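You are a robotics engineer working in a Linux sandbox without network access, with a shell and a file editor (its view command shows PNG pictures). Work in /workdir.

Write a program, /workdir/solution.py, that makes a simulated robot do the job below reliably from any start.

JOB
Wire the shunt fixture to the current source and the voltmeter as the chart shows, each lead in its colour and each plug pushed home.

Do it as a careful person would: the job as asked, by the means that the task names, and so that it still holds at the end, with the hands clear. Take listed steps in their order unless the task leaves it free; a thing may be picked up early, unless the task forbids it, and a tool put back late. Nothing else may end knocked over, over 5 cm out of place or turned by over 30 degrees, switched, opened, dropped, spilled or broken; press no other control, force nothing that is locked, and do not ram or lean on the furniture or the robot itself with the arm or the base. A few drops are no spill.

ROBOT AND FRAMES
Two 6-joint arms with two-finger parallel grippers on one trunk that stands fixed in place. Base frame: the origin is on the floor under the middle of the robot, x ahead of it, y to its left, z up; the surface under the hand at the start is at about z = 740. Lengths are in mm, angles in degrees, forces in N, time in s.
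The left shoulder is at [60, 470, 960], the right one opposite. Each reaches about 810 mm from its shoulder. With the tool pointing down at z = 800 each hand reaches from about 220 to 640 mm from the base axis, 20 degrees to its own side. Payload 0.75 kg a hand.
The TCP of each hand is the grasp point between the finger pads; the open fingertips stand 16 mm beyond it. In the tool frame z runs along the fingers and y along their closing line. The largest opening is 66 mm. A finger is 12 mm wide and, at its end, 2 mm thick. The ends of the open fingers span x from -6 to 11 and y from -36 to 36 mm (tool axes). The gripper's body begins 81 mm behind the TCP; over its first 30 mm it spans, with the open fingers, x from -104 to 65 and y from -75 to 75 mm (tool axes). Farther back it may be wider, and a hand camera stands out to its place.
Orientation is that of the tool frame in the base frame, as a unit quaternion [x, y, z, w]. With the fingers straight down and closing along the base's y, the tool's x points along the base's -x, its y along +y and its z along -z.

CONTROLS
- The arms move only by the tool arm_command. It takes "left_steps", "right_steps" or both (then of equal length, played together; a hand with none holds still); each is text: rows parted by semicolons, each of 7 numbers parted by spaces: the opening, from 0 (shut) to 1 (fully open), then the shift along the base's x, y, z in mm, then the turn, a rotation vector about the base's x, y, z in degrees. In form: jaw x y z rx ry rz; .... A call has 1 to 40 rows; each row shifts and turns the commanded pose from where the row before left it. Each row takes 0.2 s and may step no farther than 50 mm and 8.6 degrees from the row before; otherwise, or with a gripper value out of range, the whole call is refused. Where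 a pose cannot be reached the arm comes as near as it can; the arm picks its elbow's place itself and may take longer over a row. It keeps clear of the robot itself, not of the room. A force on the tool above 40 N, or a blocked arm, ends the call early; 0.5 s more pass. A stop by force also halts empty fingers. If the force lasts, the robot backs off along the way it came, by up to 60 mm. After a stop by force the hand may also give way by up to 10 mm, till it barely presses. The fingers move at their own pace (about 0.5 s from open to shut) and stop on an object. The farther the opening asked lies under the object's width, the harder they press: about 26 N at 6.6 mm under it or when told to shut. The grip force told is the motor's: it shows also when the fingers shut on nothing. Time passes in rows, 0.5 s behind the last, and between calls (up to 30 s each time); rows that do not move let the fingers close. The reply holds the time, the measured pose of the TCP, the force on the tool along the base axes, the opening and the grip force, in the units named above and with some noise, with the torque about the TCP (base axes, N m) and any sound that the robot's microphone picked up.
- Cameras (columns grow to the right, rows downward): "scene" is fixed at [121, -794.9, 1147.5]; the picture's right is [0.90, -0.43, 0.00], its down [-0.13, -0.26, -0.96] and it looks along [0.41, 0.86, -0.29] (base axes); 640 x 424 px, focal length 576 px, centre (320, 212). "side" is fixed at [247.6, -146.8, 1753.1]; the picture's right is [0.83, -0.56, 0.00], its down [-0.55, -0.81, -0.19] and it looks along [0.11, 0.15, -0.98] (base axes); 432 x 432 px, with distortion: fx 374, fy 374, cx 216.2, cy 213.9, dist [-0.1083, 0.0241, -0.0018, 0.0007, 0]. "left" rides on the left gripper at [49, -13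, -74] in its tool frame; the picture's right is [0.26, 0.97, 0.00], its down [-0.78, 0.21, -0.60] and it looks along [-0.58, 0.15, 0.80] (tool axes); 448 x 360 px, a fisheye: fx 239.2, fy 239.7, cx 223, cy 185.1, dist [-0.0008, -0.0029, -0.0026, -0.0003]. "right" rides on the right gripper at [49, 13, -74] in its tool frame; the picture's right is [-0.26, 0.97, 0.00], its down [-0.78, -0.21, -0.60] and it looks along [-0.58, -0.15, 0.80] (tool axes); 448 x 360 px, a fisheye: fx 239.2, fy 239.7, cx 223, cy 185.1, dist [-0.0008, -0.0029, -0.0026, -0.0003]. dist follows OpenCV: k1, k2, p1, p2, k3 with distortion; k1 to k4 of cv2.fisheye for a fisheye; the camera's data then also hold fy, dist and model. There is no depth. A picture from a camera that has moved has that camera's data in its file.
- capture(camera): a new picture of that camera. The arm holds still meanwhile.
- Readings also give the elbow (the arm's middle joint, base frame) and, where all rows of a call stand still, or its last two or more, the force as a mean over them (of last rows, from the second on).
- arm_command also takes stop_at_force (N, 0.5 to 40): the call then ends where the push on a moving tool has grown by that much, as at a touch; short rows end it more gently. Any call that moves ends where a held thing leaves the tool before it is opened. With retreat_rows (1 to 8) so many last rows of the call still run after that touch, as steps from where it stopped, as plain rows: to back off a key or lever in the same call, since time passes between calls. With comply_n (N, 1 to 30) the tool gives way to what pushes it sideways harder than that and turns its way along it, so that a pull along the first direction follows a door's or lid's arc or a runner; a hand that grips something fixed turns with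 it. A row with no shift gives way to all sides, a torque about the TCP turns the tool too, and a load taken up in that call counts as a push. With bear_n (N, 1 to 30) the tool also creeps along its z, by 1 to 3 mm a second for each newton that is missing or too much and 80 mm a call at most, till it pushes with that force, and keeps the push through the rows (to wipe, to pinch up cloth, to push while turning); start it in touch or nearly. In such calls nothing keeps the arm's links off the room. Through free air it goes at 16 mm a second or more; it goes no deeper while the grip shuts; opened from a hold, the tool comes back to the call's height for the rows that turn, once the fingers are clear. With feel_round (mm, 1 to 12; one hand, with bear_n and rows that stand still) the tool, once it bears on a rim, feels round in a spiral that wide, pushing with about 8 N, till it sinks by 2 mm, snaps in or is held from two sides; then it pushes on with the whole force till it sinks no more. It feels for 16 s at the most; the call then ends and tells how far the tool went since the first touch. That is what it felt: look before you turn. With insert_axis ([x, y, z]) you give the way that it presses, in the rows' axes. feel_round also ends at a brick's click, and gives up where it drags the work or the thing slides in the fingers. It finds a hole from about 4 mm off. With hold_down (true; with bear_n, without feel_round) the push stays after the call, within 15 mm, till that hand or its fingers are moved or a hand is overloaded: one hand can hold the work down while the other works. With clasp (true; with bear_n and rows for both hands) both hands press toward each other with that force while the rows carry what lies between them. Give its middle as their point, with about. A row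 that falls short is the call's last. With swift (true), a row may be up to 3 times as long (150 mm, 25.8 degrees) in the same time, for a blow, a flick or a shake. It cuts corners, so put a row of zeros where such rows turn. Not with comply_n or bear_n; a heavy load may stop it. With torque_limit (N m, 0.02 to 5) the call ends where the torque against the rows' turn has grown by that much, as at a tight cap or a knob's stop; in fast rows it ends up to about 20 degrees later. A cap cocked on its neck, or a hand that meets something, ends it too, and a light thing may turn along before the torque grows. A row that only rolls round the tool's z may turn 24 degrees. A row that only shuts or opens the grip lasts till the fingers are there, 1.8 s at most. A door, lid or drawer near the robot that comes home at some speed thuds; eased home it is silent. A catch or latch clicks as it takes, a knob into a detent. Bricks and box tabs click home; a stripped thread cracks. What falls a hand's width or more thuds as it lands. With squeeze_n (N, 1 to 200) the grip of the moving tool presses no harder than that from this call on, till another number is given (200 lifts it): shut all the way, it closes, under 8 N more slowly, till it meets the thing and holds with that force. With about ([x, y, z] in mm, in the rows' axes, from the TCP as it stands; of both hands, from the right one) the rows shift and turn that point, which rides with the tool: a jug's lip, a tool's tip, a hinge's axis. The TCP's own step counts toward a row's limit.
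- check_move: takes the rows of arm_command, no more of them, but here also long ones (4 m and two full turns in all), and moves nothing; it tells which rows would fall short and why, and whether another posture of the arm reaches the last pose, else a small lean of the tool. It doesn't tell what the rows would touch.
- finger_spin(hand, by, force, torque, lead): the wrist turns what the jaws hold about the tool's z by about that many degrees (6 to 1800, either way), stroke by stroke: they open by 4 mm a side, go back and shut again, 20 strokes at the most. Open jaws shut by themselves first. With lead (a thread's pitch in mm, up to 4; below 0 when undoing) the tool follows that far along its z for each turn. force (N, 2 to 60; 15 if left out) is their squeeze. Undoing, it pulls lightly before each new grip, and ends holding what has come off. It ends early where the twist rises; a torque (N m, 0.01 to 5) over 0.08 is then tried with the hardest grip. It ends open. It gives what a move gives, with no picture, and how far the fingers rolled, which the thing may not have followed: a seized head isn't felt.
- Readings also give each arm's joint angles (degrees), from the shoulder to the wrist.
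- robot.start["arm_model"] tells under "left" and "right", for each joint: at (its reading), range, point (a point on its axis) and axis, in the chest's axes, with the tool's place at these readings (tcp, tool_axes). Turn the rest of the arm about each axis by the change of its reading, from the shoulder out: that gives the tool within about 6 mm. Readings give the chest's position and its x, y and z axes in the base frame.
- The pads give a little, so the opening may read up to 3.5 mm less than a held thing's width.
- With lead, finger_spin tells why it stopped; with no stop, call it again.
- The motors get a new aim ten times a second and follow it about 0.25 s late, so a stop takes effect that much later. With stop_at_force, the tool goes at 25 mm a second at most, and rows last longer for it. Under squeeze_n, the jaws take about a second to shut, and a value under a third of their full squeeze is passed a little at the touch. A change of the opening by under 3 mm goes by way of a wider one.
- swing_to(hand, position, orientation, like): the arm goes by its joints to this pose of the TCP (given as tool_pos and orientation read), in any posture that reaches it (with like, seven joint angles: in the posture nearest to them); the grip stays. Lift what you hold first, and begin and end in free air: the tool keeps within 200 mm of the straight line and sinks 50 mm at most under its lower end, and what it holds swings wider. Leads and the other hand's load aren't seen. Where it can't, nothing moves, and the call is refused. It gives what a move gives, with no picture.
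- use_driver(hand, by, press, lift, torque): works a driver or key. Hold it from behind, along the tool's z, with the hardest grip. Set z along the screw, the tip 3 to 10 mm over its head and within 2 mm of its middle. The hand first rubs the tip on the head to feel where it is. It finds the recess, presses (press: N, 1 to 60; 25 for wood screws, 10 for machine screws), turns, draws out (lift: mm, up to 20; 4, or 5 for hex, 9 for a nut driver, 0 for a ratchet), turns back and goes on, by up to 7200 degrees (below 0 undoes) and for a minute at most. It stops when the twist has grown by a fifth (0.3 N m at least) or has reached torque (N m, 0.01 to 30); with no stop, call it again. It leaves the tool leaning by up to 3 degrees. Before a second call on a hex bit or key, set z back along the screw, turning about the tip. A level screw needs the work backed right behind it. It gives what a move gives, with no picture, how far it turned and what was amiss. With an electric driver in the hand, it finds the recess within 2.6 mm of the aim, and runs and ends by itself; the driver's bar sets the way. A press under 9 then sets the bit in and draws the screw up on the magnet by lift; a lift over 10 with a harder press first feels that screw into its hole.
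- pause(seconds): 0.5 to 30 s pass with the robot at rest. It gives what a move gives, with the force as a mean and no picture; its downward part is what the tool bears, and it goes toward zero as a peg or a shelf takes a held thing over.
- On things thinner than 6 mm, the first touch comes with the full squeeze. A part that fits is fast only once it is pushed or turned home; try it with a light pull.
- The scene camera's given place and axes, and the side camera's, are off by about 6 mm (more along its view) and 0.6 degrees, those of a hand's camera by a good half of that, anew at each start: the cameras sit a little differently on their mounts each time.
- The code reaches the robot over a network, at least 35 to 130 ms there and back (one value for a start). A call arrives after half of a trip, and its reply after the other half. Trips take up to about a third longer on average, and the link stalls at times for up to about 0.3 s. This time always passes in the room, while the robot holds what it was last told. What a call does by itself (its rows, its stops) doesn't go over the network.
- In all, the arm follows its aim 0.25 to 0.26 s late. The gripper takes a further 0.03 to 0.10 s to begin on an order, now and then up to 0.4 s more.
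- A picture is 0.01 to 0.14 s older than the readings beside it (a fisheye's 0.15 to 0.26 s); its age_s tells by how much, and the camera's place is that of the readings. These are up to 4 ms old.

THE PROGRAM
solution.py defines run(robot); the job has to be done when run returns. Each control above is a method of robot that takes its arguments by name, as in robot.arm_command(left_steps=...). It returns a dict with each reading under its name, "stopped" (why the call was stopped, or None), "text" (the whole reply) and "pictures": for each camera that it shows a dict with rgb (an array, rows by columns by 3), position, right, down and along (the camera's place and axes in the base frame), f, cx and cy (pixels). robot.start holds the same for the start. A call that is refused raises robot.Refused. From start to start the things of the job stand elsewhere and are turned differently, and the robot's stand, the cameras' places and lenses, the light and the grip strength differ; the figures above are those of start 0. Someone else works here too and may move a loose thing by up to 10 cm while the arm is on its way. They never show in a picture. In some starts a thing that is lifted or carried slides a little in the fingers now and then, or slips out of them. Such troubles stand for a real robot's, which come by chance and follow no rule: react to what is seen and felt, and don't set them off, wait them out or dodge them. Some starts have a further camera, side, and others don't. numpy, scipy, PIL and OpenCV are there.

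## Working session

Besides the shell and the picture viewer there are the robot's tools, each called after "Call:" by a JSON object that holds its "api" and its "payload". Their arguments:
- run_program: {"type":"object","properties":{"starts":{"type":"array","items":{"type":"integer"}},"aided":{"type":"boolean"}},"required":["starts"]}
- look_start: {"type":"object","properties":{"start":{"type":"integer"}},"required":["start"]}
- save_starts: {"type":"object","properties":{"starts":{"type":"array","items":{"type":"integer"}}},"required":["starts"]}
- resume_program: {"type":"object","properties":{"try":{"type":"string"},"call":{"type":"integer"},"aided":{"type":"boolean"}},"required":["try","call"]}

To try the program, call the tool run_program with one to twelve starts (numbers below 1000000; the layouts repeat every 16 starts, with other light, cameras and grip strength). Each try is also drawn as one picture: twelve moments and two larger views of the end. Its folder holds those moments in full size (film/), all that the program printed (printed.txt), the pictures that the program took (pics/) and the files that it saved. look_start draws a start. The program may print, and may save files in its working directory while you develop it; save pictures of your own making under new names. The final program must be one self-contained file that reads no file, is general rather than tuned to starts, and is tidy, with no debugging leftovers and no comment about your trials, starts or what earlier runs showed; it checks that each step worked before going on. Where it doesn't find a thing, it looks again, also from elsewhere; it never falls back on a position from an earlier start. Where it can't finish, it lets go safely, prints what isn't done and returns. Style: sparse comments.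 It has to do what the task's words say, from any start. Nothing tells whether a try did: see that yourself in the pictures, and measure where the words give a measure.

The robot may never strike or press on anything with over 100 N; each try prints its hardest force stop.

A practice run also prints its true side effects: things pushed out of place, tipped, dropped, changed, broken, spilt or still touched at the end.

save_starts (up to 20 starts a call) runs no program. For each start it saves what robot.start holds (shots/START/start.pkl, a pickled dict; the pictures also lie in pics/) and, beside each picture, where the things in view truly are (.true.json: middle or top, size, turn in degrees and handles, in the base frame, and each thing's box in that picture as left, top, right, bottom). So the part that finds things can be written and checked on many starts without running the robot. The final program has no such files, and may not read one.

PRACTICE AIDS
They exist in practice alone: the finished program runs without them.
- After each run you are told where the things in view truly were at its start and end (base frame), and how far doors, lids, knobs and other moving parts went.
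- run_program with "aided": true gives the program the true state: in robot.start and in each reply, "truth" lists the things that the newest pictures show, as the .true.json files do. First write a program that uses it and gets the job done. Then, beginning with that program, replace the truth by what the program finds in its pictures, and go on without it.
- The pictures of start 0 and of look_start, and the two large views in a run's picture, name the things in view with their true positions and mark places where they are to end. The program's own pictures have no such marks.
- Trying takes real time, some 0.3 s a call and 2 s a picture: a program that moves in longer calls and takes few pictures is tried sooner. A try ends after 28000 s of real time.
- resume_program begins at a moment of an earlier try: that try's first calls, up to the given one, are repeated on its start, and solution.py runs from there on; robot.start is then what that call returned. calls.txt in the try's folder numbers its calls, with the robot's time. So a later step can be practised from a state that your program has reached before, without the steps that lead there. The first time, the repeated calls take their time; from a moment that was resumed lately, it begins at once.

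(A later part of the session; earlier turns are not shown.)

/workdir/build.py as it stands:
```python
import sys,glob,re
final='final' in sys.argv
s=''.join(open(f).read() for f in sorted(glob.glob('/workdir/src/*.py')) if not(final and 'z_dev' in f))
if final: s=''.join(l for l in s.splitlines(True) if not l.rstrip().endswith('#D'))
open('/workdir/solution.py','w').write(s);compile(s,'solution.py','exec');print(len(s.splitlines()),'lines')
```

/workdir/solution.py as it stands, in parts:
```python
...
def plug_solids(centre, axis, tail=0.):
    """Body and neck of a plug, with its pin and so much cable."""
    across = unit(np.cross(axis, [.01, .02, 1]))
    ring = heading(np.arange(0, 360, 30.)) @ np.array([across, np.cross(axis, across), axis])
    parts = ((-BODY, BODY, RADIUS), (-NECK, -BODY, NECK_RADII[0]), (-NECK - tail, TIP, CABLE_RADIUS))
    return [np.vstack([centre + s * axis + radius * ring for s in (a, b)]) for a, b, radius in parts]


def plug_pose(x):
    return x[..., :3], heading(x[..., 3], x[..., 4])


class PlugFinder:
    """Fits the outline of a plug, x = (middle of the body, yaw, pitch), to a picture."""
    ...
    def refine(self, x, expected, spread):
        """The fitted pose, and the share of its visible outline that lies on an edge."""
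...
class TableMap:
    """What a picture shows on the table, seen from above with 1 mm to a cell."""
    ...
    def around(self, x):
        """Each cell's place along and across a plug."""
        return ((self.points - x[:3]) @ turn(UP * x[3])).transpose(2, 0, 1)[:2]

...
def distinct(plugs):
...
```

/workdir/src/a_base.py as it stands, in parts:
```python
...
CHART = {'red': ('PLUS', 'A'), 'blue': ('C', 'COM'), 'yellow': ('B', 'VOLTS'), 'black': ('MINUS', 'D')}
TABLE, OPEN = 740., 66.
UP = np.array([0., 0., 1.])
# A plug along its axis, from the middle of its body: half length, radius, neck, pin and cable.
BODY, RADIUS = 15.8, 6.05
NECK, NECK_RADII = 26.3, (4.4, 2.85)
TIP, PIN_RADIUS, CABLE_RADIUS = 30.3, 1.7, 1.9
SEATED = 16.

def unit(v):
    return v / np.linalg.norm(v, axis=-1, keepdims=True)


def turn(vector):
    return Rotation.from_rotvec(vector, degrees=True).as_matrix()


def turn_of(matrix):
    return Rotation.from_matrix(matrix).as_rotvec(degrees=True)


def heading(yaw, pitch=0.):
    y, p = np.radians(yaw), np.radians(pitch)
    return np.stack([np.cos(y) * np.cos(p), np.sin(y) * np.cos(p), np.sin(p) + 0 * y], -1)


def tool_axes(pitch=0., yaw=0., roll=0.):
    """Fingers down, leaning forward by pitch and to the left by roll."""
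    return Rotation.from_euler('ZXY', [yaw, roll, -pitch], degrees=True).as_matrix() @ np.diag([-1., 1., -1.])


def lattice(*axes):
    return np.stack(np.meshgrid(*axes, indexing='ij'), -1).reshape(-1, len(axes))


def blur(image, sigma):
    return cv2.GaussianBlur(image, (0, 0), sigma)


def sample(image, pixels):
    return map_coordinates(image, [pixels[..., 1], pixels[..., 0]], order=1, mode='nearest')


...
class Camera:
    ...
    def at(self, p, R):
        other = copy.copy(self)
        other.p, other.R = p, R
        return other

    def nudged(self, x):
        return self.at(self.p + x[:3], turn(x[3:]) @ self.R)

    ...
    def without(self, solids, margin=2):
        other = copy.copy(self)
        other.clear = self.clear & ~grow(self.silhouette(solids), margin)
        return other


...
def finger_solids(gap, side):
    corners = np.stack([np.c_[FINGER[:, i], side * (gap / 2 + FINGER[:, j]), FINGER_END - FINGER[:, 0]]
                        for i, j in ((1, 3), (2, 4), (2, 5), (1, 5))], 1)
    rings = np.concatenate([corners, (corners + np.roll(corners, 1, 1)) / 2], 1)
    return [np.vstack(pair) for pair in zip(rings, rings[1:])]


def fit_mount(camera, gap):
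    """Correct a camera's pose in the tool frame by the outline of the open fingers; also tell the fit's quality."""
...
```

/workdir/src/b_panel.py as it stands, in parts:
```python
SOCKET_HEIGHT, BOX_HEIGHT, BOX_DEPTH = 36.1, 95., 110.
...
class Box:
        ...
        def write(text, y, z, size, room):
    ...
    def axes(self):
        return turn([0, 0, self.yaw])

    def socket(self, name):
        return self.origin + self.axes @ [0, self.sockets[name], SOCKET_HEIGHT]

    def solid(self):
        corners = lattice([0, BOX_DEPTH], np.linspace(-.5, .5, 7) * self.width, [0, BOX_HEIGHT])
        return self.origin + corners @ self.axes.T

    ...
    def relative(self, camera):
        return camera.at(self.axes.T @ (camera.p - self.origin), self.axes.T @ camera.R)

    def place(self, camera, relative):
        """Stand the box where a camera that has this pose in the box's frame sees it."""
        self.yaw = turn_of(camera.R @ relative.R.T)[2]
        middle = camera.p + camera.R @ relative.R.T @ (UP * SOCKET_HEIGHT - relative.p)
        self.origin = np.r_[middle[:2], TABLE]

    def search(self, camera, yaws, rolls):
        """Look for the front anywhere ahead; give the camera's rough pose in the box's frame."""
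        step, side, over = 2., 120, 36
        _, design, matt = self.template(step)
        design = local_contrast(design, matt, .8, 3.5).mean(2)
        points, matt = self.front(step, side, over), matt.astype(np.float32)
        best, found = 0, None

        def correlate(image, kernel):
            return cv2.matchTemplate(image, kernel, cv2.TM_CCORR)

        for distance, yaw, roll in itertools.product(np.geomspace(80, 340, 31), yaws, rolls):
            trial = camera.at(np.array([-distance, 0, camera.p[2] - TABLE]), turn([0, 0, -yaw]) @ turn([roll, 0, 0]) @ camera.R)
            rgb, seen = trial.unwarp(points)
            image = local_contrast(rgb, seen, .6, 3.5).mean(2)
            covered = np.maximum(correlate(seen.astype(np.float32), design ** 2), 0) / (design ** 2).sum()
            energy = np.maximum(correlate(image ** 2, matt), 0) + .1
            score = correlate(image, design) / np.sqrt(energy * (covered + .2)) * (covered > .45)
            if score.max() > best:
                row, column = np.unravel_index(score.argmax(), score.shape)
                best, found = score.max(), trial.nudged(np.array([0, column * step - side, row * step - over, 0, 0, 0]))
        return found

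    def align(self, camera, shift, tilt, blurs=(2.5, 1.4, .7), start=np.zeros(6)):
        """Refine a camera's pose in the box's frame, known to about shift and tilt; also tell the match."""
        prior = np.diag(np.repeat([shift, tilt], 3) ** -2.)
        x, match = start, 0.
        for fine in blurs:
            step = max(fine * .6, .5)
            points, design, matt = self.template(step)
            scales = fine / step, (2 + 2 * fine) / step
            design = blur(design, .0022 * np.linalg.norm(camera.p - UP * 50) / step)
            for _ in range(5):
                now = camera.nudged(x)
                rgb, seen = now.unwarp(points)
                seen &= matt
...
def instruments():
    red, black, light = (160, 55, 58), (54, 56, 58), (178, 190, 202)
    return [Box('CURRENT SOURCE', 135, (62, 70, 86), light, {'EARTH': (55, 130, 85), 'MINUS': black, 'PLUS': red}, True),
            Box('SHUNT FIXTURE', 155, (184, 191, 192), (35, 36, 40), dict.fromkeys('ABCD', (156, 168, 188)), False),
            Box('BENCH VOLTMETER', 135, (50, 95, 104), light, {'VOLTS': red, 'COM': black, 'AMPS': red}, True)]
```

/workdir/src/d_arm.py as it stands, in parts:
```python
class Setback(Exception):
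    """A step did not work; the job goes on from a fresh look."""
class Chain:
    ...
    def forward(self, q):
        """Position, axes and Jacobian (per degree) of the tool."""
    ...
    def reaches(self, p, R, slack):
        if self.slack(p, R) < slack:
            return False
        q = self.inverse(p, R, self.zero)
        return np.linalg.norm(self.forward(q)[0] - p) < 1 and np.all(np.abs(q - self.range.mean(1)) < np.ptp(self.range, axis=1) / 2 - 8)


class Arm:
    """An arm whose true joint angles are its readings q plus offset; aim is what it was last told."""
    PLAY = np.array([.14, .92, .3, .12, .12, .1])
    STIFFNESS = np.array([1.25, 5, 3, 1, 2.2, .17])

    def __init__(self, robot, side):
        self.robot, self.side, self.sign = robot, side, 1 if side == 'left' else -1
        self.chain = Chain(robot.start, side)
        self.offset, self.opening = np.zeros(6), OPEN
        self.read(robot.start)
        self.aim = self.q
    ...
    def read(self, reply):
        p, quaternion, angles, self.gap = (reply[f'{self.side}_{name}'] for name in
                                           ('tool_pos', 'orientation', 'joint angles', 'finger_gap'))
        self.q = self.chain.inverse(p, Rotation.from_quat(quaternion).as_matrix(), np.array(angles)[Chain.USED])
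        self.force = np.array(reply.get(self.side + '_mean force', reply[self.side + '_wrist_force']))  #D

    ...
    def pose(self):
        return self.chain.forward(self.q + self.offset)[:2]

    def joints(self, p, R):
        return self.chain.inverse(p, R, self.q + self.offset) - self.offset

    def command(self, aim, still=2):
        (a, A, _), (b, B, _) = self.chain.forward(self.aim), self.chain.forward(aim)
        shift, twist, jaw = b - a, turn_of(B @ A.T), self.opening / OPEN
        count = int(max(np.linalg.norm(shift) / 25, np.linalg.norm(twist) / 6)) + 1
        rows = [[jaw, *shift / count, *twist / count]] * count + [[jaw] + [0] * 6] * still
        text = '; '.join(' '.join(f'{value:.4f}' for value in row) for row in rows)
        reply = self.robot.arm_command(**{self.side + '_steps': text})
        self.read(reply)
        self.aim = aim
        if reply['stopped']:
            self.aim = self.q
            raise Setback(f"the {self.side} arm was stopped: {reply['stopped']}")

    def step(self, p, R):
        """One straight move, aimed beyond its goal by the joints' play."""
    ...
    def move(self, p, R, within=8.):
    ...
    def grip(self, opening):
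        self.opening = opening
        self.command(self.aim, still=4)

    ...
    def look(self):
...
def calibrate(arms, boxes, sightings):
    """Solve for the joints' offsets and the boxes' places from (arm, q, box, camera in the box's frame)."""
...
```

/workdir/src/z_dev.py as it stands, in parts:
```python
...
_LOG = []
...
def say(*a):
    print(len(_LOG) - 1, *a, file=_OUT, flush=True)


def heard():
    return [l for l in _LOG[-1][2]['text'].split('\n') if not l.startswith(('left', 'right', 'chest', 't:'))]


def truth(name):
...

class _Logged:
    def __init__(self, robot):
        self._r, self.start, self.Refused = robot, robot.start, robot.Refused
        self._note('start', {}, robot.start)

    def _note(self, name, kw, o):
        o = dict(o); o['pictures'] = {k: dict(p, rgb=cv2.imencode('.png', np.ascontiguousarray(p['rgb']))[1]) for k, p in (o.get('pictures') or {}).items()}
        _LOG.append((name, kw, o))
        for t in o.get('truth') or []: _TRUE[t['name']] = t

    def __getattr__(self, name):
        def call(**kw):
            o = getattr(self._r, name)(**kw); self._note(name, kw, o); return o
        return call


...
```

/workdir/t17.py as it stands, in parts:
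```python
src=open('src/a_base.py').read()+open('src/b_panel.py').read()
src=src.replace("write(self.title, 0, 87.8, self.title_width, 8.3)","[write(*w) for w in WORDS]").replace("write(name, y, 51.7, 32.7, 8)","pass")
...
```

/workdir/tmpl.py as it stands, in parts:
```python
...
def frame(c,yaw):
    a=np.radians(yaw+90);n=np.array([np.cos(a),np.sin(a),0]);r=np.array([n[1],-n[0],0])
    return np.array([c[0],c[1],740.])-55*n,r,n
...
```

```bash
cd /workdir && cp -r src src_v1 && python3 - <<'E'
import re
def sub(f,a,b,n=1):
    s=open(f).read(); assert s.count(a)>=1,(f,a); open(f,'w').write(s.replace(a,b) if n==0 else s.replace(a,b,n))
A='src/a_base.py'
sub(A,"BODY, RADIUS = 15.8, 6.05\nNECK, NECK_RADII = 26.3, (4.4, 2.85)\nTIP, PIN_RADIUS, CABLE_RADIUS = 30.3, 1.7, 1.9\nSEATED = 16.",
 "BODY, RADIUS = 15.3, 5.93\nNECK, NECK_RADII = 25.5, (4.35, 2.85)\nTIP, PIN_RADIUS, CABLE_RADIUS = 30.2, 1.9, 1.9\nSEATED = 16.3")
B='src/b_panel.py'
sub(B,'''    def align(self, camera, shift, tilt, blurs=(2.5, 1.4, .7), start=np.zeros(6)):
        """Refine a camera's pose in the box's frame, known to about shift and tilt; also tell the match."""
        prior = np.diag(np.repeat([shift, tilt], 3) ** -2.)
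        x, match = start, 0.
''','''    def align(self, camera, shift, tilt, slide=0., blurs=(2.5, 1.4, .7)):
        """Refine a camera's pose in the box's frame and tell the match.

        The camera's own pose is known to about shift and tilt; the box may have slid on the table by about slide.
        """
        slides = slide * np.vstack([np.eye(6)[:2], np.r_[np.radians(np.cross(UP, camera.p)), UP] / 2])
        prior = np.linalg.inv(np.diag(np.repeat([shift, tilt], 3) ** 2.) + slides.T @ slides)
        x, match = np.zeros(6), 0.
''')
sub(B,'''        """Look for the front anywhere ahead; give the camera's rough pose in the box's frame."""''',
 '''        """Look for the front anywhere ahead; give the camera's pose in the box's frame and the match."""''')
sub(B,'''        return found

    def align''','''        return self.align(found, 15, 6) if found else (camera, 0.)

    def align''')
D='src/d_arm.py'
sub(D,"[.14, .92, .3, .12, .12, .1]","[.16, .94, .45, .12, .18, .1]")
sub(D,'''    def command(self, aim, still=2):
        (a, A, _), (b, B, _) = self.chain.forward(self.aim), self.chain.forward(aim)
        shift, twist, jaw = b - a, turn_of(B @ A.T), self.opening / OPEN
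        count = int(max(np.linalg.norm(shift) / 25, np.linalg.norm(twist) / 6)) + 1
        rows = [[jaw, *shift / count, *twist / count]] * count + [[jaw] + [0] * 6] * still
        text = '; '.join(' '.join(f'{value:.4f}' for value in row) for row in rows)
        reply = self.robot.arm_command(**{self.side + '_steps': text})
        self.read(reply)
        self.aim = aim
        if reply['stopped']:
            self.aim = self.q
            raise Setback(f"the {self.side} arm was stopped: {reply['stopped']}")
''','''    def command(self, aim, ease=(.25, .12, .05, 0)):
        """Go straight to a new aim, slowing down by the shares in ease; tell what was heard."""
        (a, A, _), (b, B, _) = self.chain.forward(self.aim), self.chain.forward(aim)
        shift, twist = b - a, turn_of(B @ A.T)
        count = int(max(np.linalg.norm(shift) / 30, np.linalg.norm(twist) / 8)) + 1
        shares = np.r_[np.ones(count), ease] / (count + sum(ease))
        text = '; '.join(' '.join(f'{value:.4f}' for value in (self.opening / OPEN, *share * shift, *share * twist))
                         for share in shares)
        try:
            reply = self.robot.arm_command(**{self.side + '_steps': text})
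        except self.robot.Refused as refusal:
            raise Setback(f'a move of the {self.side} arm was refused: {refusal}') from None
        self.read(reply)
        self.aim = aim
        if reply['stopped']:
            self.aim = self.q
            raise Setback(f"the {self.side} arm was stopped: {reply['stopped']}")
        return reply.get('heard') or ''
''')
sub(D,"self.command(self.aim, still=4)","self.command(self.aim, ease=(0, 0))")
E
cat > src/e_job.py <<'E'
LEAN = tool_axes(18)
GRASP = np.array([4., 0, -11.8, 0, 0])
HAND = np.vstack(finger_solids(26, 1) + finger_solids(26, -1)
                 + [lattice(np.linspace(-104, 65, 6), np.linspace(-75, 75, 6), [-81])])
LYING, CARRIED = TABLE + RADIUS, TABLE + 58
# Stages of a push: the depth that the pin is aimed at, and the force that is added.
PUSH = ((4, 1), (8, 4.5), (12, 7.5), (14, 9.5), (14, 11), (14, 12.5), (14, 14), (14, 16))


def hand_pose(centre, yaw, roll, held):
    """The tool's pose that puts a plug level at centre; held is the plug's x as seen from the upright hand."""
    R = turn(UP * yaw) @ turn([roll, 0, 0]) @ turn([0, held[4], 0]) @ turn(UP * -held[3])
    return centre - R @ held[:3], R @ LEAN


def table_grasp(roll, along=GRASP[0], across=0., opening=22.):
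    """The grasp of a lying plug that just sets the lower fingertip on the table."""
    lower = opening / 2 + 2.4 - np.sign(roll) * across
    return np.array([along, across, GRASP[2] - lower * abs(np.sin(np.radians(roll))), 0, 0])


class Bench:
    def __init__(self, robot):
        self.arms = [Arm(robot, side) for side in ('left', 'right')]
        self.boxes = instruments()
        self.box_of = {name: box for box in self.boxes for name in box.sockets}
        self.colour_of = {name: colour for colour, names in CHART.items() for name in names}
        self.wired, self.failures, self.maps = set(), [], []
        self.arm, self.held, self.outline = None, None, 0.

    # Getting about

    def use(self, arm):
        """Park the other arm."""
        if self.arm is not arm:
            if self.arm:
                self.park(self.arm)
            self.arm = arm

    @staticmethod
    def rise(arm, height):
        p, R = arm.pose
        if p[2] < height - 5:
            arm.move(np.r_[p[:2], height], R)

    def park(self, arm):
        self.rise(arm, TABLE + 80)
        arm.opening = OPEN
        arm.move(np.array([300, 280 * arm.sign, TABLE + 210]), tool_axes())

    def view(self, arm, p, R):
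        self.use(arm)
        self.rise(arm, TABLE + 70)
        arm.opening = OPEN
        arm.move(np.array(p, float), R)
        return arm.look()

    def overview(self, x, y):
        arm = self.arm if abs(y) < 70 else self.arms[int(y < 0)]
        return self.view(arm, [x, y, TABLE + 187], tool_axes(20))

    def fits(self, arm, p, R, slack=14):
        if not arm.chain.reaches(p, R, slack):
            return False
        for box in self.boxes:
            x, y, z = ((p + HAND @ R.T - box.origin) @ box.axes).T
            if np.any((x > -2) & (x < BOX_DEPTH) & (np.abs(y) < box.width / 2 + 2) & (z < box.top + 4)):
                return False
        return True

    def roll_for(self, arm, centre, yaw, held, limit):
        """The least roll that brings a plug there within the arm's reach, or None."""
        for slack in (24, 14):
            for roll in sorted(np.arange(-limit, limit + 1, 2.), key=abs):
                if self.fits(arm, *hand_pose(centre, yaw, roll, held), slack):
                    if slack == 14 or abs(roll) <= limit / 2:
                        return roll
                    break

    def roll_on_table(self, arm, plug):
        return self.roll_for(arm, np.r_[plug[:2], LYING], plug[3], GRASP, 12)

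    def roll_at_socket(self, arm, name, held=GRASP):
        return self.roll_for(arm, self.home(name), self.box_of[name].yaw, held, 22)

    def home(self, name):
        box = self.box_of[name]
        return box.socket(name) - SEATED * box.axes[:, 0]

    # Finding the instruments and the leads

    def prepare(self):
        """Calibrate each hand's camera on its fingers, then the arms on the instruments' fronts."""
        for arm in self.arms:
            self.park(arm)
        for arm in self.arms:
            nominal = arm.mount
            for x, y, pitch in ((290, 60, -30), (300, 150, -22), (330, 0, -35), (290, 60, -15)):
                self.view(arm, [x, y * arm.sign, TABLE + 90], tool_axes(pitch))
                nominal.rgb = arm.mount.rgb
                arm.mount, quality = fit_mount(nominal, arm.gap)
                say('mount', arm.side, arm.mount.p - nominal.p, turn_of(arm.mount.R @ nominal.R.T), quality)  #D
                if quality > .85:
                    break
        sightings, missing = [], list(self.boxes)
        for y in (-150, 0, 150, 75, -75, 225, -225):
            camera = self.overview(320, y)
            seen, match, box = max(((*box.search(camera, (-7, 0, 7), (-6, 0, 6)), box) for box in missing),
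                                   key=lambda fit: fit[1])
            say('find', box.title, y, match)  #D
            box.place(camera, seen)
            if match > .8 and all(np.linalg.norm(box.origin - other.origin) > 100 for _, _, other, _ in sightings):
                sightings.append((self.arm, self.arm.q, box, seen))
                missing.remove(box)
            if not missing:
                break
        else:
            raise Setback('an instrument was not found')
        ordered = sorted(self.boxes, key=lambda box: box.origin[1])
        for arm in self.arms:
            for box in ordered[::-arm.sign][:2]:
                for back, across, height, yaw, roll in ((95, 35, 70, -10, 0), (120, -25, 85, 10, -10)):
                    p = box.origin + box.axes @ [-back, across * arm.sign, height]
                    R = tool_axes(28, box.yaw + yaw * arm.sign, roll * arm.sign)
                    if not self.fits(arm, p, R):
                        continue
                    camera = self.view(arm, p, R)
                    seen, match = box.align(box.relative(camera), 15, 6)
                    if match < .85:
                        seen, match = box.search(camera, box.yaw + np.array([-7, 0, 7]), (-6, 0, 6))
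                    say('sighting', box.title, match, seen.p - box.relative(camera).p)  #D
                    if match > .85:
                        sightings.append((arm, arm.q, box, box.align(seen, 30, 10, blurs=[.7])[0]))
                        misfit = calibrate(self.arms, self.boxes, sightings)
        say('calibrated', misfit, [arm.offset for arm in self.arms], [(box.origin, box.yaw) for box in self.boxes])  #D

    def wired_plugs(self):
        return [solid for name in self.wired for solid in plug_solids(self.home(name), self.box_of[name].axes[:, 0], 12)]

    def sight(self, box, camera):
        """Bring a box's place up to date; give the camera's pose in its frame, or None if it isn't made out."""
        masked = camera.without(self.wired_plugs())
        expected = box.relative(masked)
        seen, match = box.align(expected, 3, .8, slide=8)
        first = match  #D
        if match < .8:
            seen, match = max((seen, match), box.search(masked, box.yaw + np.arange(-21, 22, 7), [0]),
                              key=lambda fit: fit[1])
        before = box.origin, box.yaw
        box.place(camera, seen)
        say('sight', box.title, round(first, 2), round(match, 2), box.origin - before[0], round(box.yaw - before[1], 1))  #D
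        if match > .72 and np.linalg.norm(box.origin - before[0]) < (130 if match > .8 else 15):
            return camera.at(seen.p, seen.R)
        box.origin, box.yaw = before

    def tabletop(self, camera):
        return camera.without([box.solid() for box in self.boxes] + self.wired_plugs())

    def survey(self):
        """Top views of the table from before each instrument and then, as long as more are asked for, from elsewhere."""
        cameras = []
        for box in sorted(self.boxes, key=lambda box: -self.arm.sign * box.origin[1]):
            for x, aside in ((320, 0), (285, 25), (320, -50)):
                cameras.append(self.overview(x, box.origin[1] + aside))
                if self.sight(box, cameras[-1]):
                    break
        yield cameras
        for places in ((270, 110), (270, -110)), ((330, -260), (330, 260)):
            yield [self.overview(*place) for place in places]

    def loose_plugs(self):
        """The plugs still on the table, each with its socket."""
        wanted = {colour: [name for name in names if name not in self.wired] for colour, names in CHART.items()}
        found, self.maps = {colour: [] for colour in CHART}, []
        for cameras in self.survey():
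            for camera in cameras:
                self.maps.append(TableMap(self.tabletop(camera), (380, 0), (160, 350)))
                for colour in CHART:
                    if wanted[colour]:
                        found[colour] = distinct(found[colour] + self.maps[-1].plugs(colour))
            if all(sum(quality > .5 for _, quality in found[colour]) >= len(wanted[colour]) for colour in CHART):
                break
        say('loose', compare(found, wanted))  #D
        pairs = []
        for colour, names in wanted.items():
            plugs = sorted((x for x, _ in found[colour][:len(names)]), key=lambda x: x[1])
            if len(plugs) == 1:
                names = [min(names, key=lambda name: abs(self.home(name)[1] - plugs[0][1]))]
            pairs += zip(plugs, sorted(names, key=lambda name: self.home(name)[1]))
        return pairs

    # Planning

    def choose(self, pairs):
        """The next plug, its socket, the arm that picks it up and the arm that plugs it in."""
        options = []
        for plug, name in pairs:
            picks = {arm: self.roll_on_table(arm, plug) for arm in self.arms}
            sets = {arm: self.roll_at_socket(arm, name) for arm in self.arms}
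            shaded = sum(np.clip(1.5 - abs(y) / 30, 0, 1) * np.clip((x + 90) / 60, 0, 1) for x, y, _ in
                         (other[:3] - self.home(name) for other, _ in pairs if other is not plug))
            travel = self.home(name)[1] - plug[1]
            crossing = any(0 < (other[1] - plug[1]) / travel < 1 for other, socket in pairs
                           if self.colour_of[socket] == self.colour_of[name])
            for picker, setter in itertools.product(self.arms, repeat=2):
                if picks[picker] is not None and sets[setter] is not None:
                    effort = 2 * (picker is not setter) + abs(picks[picker]) / 12 + abs(sets[setter]) / 40
                    order = 2 * shaded + crossing + 1.5 * self.failures.count(name) - plug[0] / 100
                    options.append((effort, order, plug, name, picker, setter))
        best = {}
        for option in sorted(options, key=lambda option: option[0]):
            best.setdefault(option[3], option)
        if not best:
            raise Setback('no plug is in sight and within reach')
        say('options', [(o[3], round(o[0], 1), round(o[1], 1), o[4].side[0] + o[5].side[0]) for o in best.values()], 'OUT' * (len(best) < len(pairs)))  #D
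        return min(best.values(), key=lambda option: option[1] - .7 * option[0])[2:]

    def free_spot(self, plug, picker, setter):
        """A free place on the table that both arms reach, for a plug that lay or is held at plug."""
        table = self.maps[0]
        seen = np.sum([other.seen for other in self.maps], axis=0)
        taken = (np.sum([other.taken for other in self.maps], axis=0) + .3 * (seen == 0)) / np.maximum(seen, 1)
        s, r = table.around(plug)
        taken[(np.abs(s) < 35) & (np.abs(r) < 10)] = 0
        taken, spots = blur(taken.astype(np.float32), 4), []
        front = min(box.origin[0] for box in self.boxes) - (75 if self.wired else 50)
        for x, y, yaw in lattice(np.arange(330, front, 8.), np.arange(-210, 211, 6.), [-15, 0, 15]):
            centre = np.array([x, y, LYING])
            give, take = (arm.chain.slack(*hand_pose(centre, yaw, roll * arm.sign, GRASP))
                          for arm, roll in ((picker, -8), (setter, 0)))
            if give > 16 and take > 16:
                cells = centre - table.corner + lattice(np.arange(-24, 31, 6.), np.arange(-18, 19, 6.), [0]) @ turn(UP * -yaw)
                crowd = sample(taken, cells[:, 1::-1]).mean()
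                spots.append((8 * crowd - min(take, 50) / 50 - x / 200 + abs(yaw) / 100 + abs(y - plug[1]) / 400, x, y, yaw))
        for _, x, y, yaw in sorted(spots):
            spot = np.array([x, y, LYING, yaw, 0])
            if all(self.roll_on_table(arm, spot) is not None for arm in (picker, setter)):
                return spot
        raise Setback('there is no place to lay the plug')

    # Handling a plug

    def hover(self, arm, plug, colour):
        """Look closely at a lying plug from above it; give its pose, the roll to take it with and the top view."""
        self.use(arm)
        self.rise(arm, TABLE + 70)
        arm.opening = 40
        for _ in range(3):
            roll = self.roll_on_table(arm, plug)
            if roll is None:
                raise Setback(f'the {colour} plug is out of reach')
            arm.move(*hand_pose(np.r_[plug[:2], LYING + 52], plug[3], roll, GRASP))
            table = TableMap(self.tabletop(arm.look()), plug[:2].round(), (90, 90))
            near = [(np.linalg.norm(x[:2] - plug[:2]), x, quality) for x, quality in table.plugs(colour) if quality > .45]
            say('hover', plug, roll, [np.r_[x, q].round(2).tolist() for _, x, q in near])  #D
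            if not near:
                raise Setback(f'the {colour} plug is not where it was')
            distance, found, _ = min(near, key=lambda fit: fit[0])
            settled = distance < 14 and heading(found[3]) @ heading(plug[3]) > .95
            plug = found
            if settled:
                return plug, roll, table
        raise Setback(f'the {colour} plug does not lie still')

    @staticmethod
    def clearance(table, plug):
        """Where along the plug, and how far to each side of it, the fingertips come down most freely."""
        s, r = table.around(plug)
        options = []
        for along in (GRASP[0], 0., 8., -4.):
            band, cost, sides = np.abs(s + along - 1.2) < 8, .012 * abs(along - GRASP[0]), []
            for side in (1, -1):
                def crowd(room):
                    return table.taken[band & (side * r > 7.5) & (side * r < room + 4.5)].sum() / 100 - .03 * room
                sides.append(min((7.2, 8.5, 10., 11.5), key=crowd))
                cost += crowd(sides[-1])
            options.append((cost, along, *sides))
        say('clearance', np.round(min(options), 2))  #D
        return min(options)[1:]

    def grasp(self, arm, p, R, colour):
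        """Come down on a plug from just above and take it."""
        back = -np.cross(R[:, 1], unit(np.cross(UP, R[:, 1])))
        arm.move(p + 16 * back * np.sign(back[2]), R, within=1)
        for _ in range(2):
            arm.step(p - 1.2 * UP, R)
            say('down', arm.pose[0] - p, arm.gap)  #D
            if arm.pose[0][2] < p[2] + .7:
                break
        if arm.pose[0][2] > p[2] + 3.5:
            raise Setback(f'something lies in the way of the {colour} plug')
        arm.grip(0)
        say('grip', arm.pose[0] - p, arm.gap)  #D
        if not 9 < arm.gap < 13:
            raise Setback(f'the fingers did not close on the {colour} plug alone')

    def pick(self, arm, plug, colour):
        plug, roll, table = self.hover(arm, plug, colour)
        along, left, right = self.clearance(table, plug)
        held = table_grasp(roll, along, (right - left) / 2, left + right)
        p, R = hand_pose(np.r_[plug[:2], LYING], plug[3], roll, held)
        arm.opening = left + right
        self.grasp(arm, p, R, colour)
        self.held = held * [1, 0, 1, 1, 1]
        s, r = table.around(plug)
        if table.taken[(s > 4 - along) & (s < TIP + 2) & (np.abs(r) > 8) & (np.abs(r) < 12)].sum() > 25:
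            say('slide out')  #D
            arm.move(p - (TIP + along) * heading(plug[3]) + UP, R)
        self.rise(arm, CARRIED - self.held[2])

    def inspect(self, camera, colour, fresh):
        """Bring the plug's place between the fingers up to date."""
        arm = self.arm
        if not 9 < arm.gap < 13:
            raise Setback(f'the {colour} plug slipped out')
        finder = PlugFinder(camera.at(LEAN @ arm.mount.p, LEAN @ arm.mount.R), colour)
        expected = self.held * [1, 0, 1, 0, 1]
        if not fresh:
            held, quality = finder.refine(self.held, expected, (1.5, .5, .7, 1.5, 2))
            fresh = quality < .75 * self.outline
            say('held', held, round(quality, 2))  #D
        if fresh:
            changes = lattice(np.arange(-8, 8.1), [-.7, 0, .7], np.arange(-3, 3.1), [0], np.arange(-15, 15.1, 3))
            held, quality = finder.refine(finder.search(expected, changes), expected, (4, .5, 1.5, 1.5, 6))
            self.outline = quality
            say('held fresh', held, round(quality, 2))  #D
        if quality < .3:
            raise Setback(f'the {colour} plug cannot be made out in the hand')
        self.held = held

    def plug_in_hand(self):
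        p, R = self.arm.pose
        centre, axis = plug_pose(self.held)
        return p + R @ LEAN.T @ centre, R @ LEAN.T @ axis

    def pin_from(self, mouth, box):
        centre, axis = self.plug_in_hand()
        return (centre + TIP * axis - mouth) @ box.axes

    def let_go(self, opening):
        """Open the fingers and draw them up past the plug."""
        arm, self.held = self.arm, None
        arm.grip(opening)
        p, R = arm.pose
        back = np.cross(R[:, 1], unit(np.cross(UP, R[:, 1])))
        arm.move(p + 20 * back * np.sign(back[2]), R)
        self.rise(arm, TABLE + 75)

    def lay(self, spot):
        arm = self.arm
        roll = self.roll_on_table(arm, spot) or 0.
        held = np.r_[self.held[:2], table_grasp(roll, opening=14)[2], 0, 0]
        p, R = hand_pose(np.r_[spot[:2], LYING], spot[3], roll, held)
        arm.move(p + (CARRIED - LYING) * UP, R)
        arm.move(p + 12 * UP, R)
        arm.step(p, R)
        say('lay', spot, roll, arm.pose[0] - p, arm.gap)  #D
        self.let_go(19)

    def approach(self, name):
        """Bring the pin just before its socket, by sight; give the socket's mouth and the roll."""
        arm, box, colour = self.arm, self.box_of[name], self.colour_of[name]
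        mouth, roll = box.socket(name), None
        for count, (distance, height) in enumerate([(85, 15), (28, 0), (12, 0), (4, 0)]):
            if count < 2:
                roll = self.roll_at_socket(arm, name, self.held)
            if roll is None or abs(self.held[4]) > 14:
                raise Setback(f'the {colour} plug cannot be brought to {name} in this grasp')
            p, R = hand_pose(mouth - (TIP + distance) * box.axes[:, 0] + height * UP, box.yaw, roll, self.held)
            if count == 0:
                arm.move(np.r_[p[:2], max(p[2], arm.pose[0][2])], R)
            else:
                arm.step(p, R)
            camera = arm.look()
            self.inspect(camera, colour, fresh=count == 0)
            camera = camera.without(plug_solids(*self.plug_in_hand(), tail=40) + self.wired_plugs(), 3)
            expected = box.relative(camera.nudged(np.r_[box.socket(name) - mouth, 0, 0, 0]))
            seen, match = box.align(expected, 3, .7, slide=3 * (count == 0))
            if match > .72:
                mouth = camera.p + camera.R @ seen.R.T @ ([0, box.sockets[name], SOCKET_HEIGHT] - seen.p)
            elif count < 2 and match < .55:
                raise Setback(f'socket {name} is not where it was')
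            say('approach', distance, 'roll', roll, 'match %.2f' % match, 'miss', self.pin_from(mouth, box), 'mouth', mouth - box.socket(name), truth(name))  #D
        if np.hypot(*self.pin_from(mouth, box)[1:]) < 2.5:
            return mouth, roll
        return None

    def push(self, name, mouth, roll, stages):
        """Press the plug along the socket's axis, giving the soft joints the lead that the force takes up.

        Tell whether the pin went in.
        """
        arm, box = self.arm, self.box_of[name]
        inward = box.axes[:, 0]
        for depth, force in stages:
            goal = arm.joints(*hand_pose(mouth + (depth - TIP) * inward, box.yaw, roll, self.held))
            jacobian = arm.chain.forward(goal)[2]
            play = np.clip(np.linalg.solve(jacobian, np.r_[inward, 0, 0, 0]) / .02, -1, 1) * arm.PLAY
            give = np.degrees(jacobian[:3].T @ inward) / 1000 / arm.STIFFNESS
            sound = arm.command(goal + play + give * force)
            reached = self.pin_from(mouth, box)[0]
            say('push', depth, force, self.pin_from(mouth, box), truth(name), sound)  #D
            if 'snap' in sound or reached > 18 or (depth > 4 and reached < 2):
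                break
        arm.command(arm.q)
        return reached > 2

    def plug_in(self, name):
        arm, box = self.arm, self.box_of[name]
        for _ in range(3):
            aimed = self.approach(name)
            if aimed and self.push(name, *aimed, PUSH):
                break
            say('REDO')  #D
            p, R = arm.pose
            arm.move(p - 30 * box.axes[:, 0], R)
        else:
            raise Setback(f'the pin does not enter socket {name}')
        self.wired.add(name)
        self.let_go(22)
        self.secure(name)

    def check(self, arm, name):
        """How far a plug stands out of its socket, or None if it is not to be seen there."""
        box = self.box_of[name]
        for aside in (0, 14, -14):
            centre = self.home(name) + box.axes @ [-12 - abs(aside), aside, 48]
            roll = self.roll_for(arm, centre, box.yaw, GRASP, 22)
            seen = roll is not None and self.sight(box, self.view(arm, *hand_pose(centre, box.yaw, roll, GRASP)))
            if seen:
                finder = PlugFinder(seen, self.colour_of[name])
                home = np.array([-SEATED, box.sockets[name], SOCKET_HEIGHT, 0, 0])
                x = finder.search(home, lattice(np.arange(-12, 2.1, .5), [-.5, 0, .5], [0], [0], [0]))
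                x, quality = finder.refine(x, home, (10, .5, .3, 2, 2))
                say('check', name, x - home, round(quality, 2), truth(name))  #D
                if quality > .4:
                    return home[0] - x[0]
        return None

    def secure(self, name):
        """Make sure that a socket holds its plug and that it is home; tell whether that was so at once."""
        box = self.box_of[name]
        arms = [arm for arm in self.arms if self.roll_at_socket(arm, name) is not None]
        arm = self.arm if self.arm in arms or not arms else arms[0]
        for attempt in range(3):
            out = self.check(arm, name)
            if out is None:
                self.wired.discard(name)
                raise Setback(f'there is no {self.colour_of[name]} plug in socket {name}')
            if out < 1.5:
                return attempt == 0
            say('RESEAT', name)  #D
            roll = self.roll_at_socket(arm, name) or 0.
            arm.opening = 24
            self.grasp(arm, *hand_pose(self.home(name) - out * box.axes[:, 0], box.yaw, roll, GRASP), self.colour_of[name])
            self.held = GRASP
            self.push(name, box.socket(name), roll, PUSH[2:])
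            self.let_go(22)
        raise Setback(f'the plug in socket {name} does not go home')

    def recover(self):
        """Lay down what is in the hand and lift the hand."""
        arm = self.arm
        if self.held is not None and 9 < arm.gap < 13:
            centre, axis = self.plug_in_hand()
            p, R = arm.pose
            back = max(centre[0] + 90 - min(box.origin[0] for box in self.boxes), 0)
            arm.move(p - [back, 0, 0], R)
            self.rise(arm, CARRIED - self.held[2])
            self.lay(self.free_spot(np.r_[centre, 0, 0], arm, arm))
        elif arm.opening < 40:
            self.let_go(max(arm.opening, 19))

    def wire_next(self):
        plug, name, picker, setter = self.choose(self.loose_plugs())
        say('=====', name, plug, picker.side, setter.side)  #D
        self.failures.append(name)
        colour = self.colour_of[name]
        if picker is not setter:
            spot = self.free_spot(plug, picker, setter)
            self.pick(picker, plug, colour)
            self.lay(spot)
            plug = spot
        self.pick(setter, plug, colour)
        self.plug_in(name)

    def work(self):
        self.prepare()
        for _ in range(18):
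            try:
                if len(self.wired) < len(self.colour_of):
                    self.wire_next()
                elif all([self.secure(name) for name in sorted(self.wired, key=lambda name: self.home(name)[1])]):
                    say('DONE')  #D
                    break
            except Setback as setback:
                print('Trying again:', setback)
                say('SETBACK', setback)  #D
                self.recover()
        for arm in self.arms:
            self.park(arm)


def run(robot):
    Bench(robot).work()
E
python3 - <<'E'
f='/workdir/src/z_dev.py';s=open(f).read()
s=s.replace("class _Logged:",'''def compare(found, wanted):
    seen = {}
    for e in _LOG[-12:]:
        for c in CHART:
            P = [t for t in e[2].get('truth') or [] if t['name'] == c + ' banana plug' and t['centre'][2] < 770]
            for t in P:
                seen.setdefault(c, [])
                seen[c] = [u for u in seen[c] if np.linalg.norm(np.subtract(u['centre'], t['centre'])) > 8] + [t]
    out = []
    for c in CHART:
        if not wanted[c]: continue
        T = list(seen.get(c, []))
        for i, (x, q) in enumerate(found[c]):
            m = [t for t in T if np.linalg.norm(t['centre'][:2] - x[:2]) < 13]
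            if m: T.remove(m[0])
            out.append('%s%s(%.0f,%.0f,%.0f q%.2f%s)' % (c[:3], '' if i < len(wanted[c]) else '-extra', x[0], x[1], x[3], q, '' if m or not seen else ' FALSE'))
        out += ['%s MISSED%s yaw %s tilt %s' % (c, t['centre'], t['yaw'], t['tilt']) for t in T]
    return ' '.join(out)


class _Logged:''')
open(f,'w').write(s)
E
python3 build.py && python3 -m pyflakes solution.py 2>/dev/null | head
```

```text
1240 lines
```

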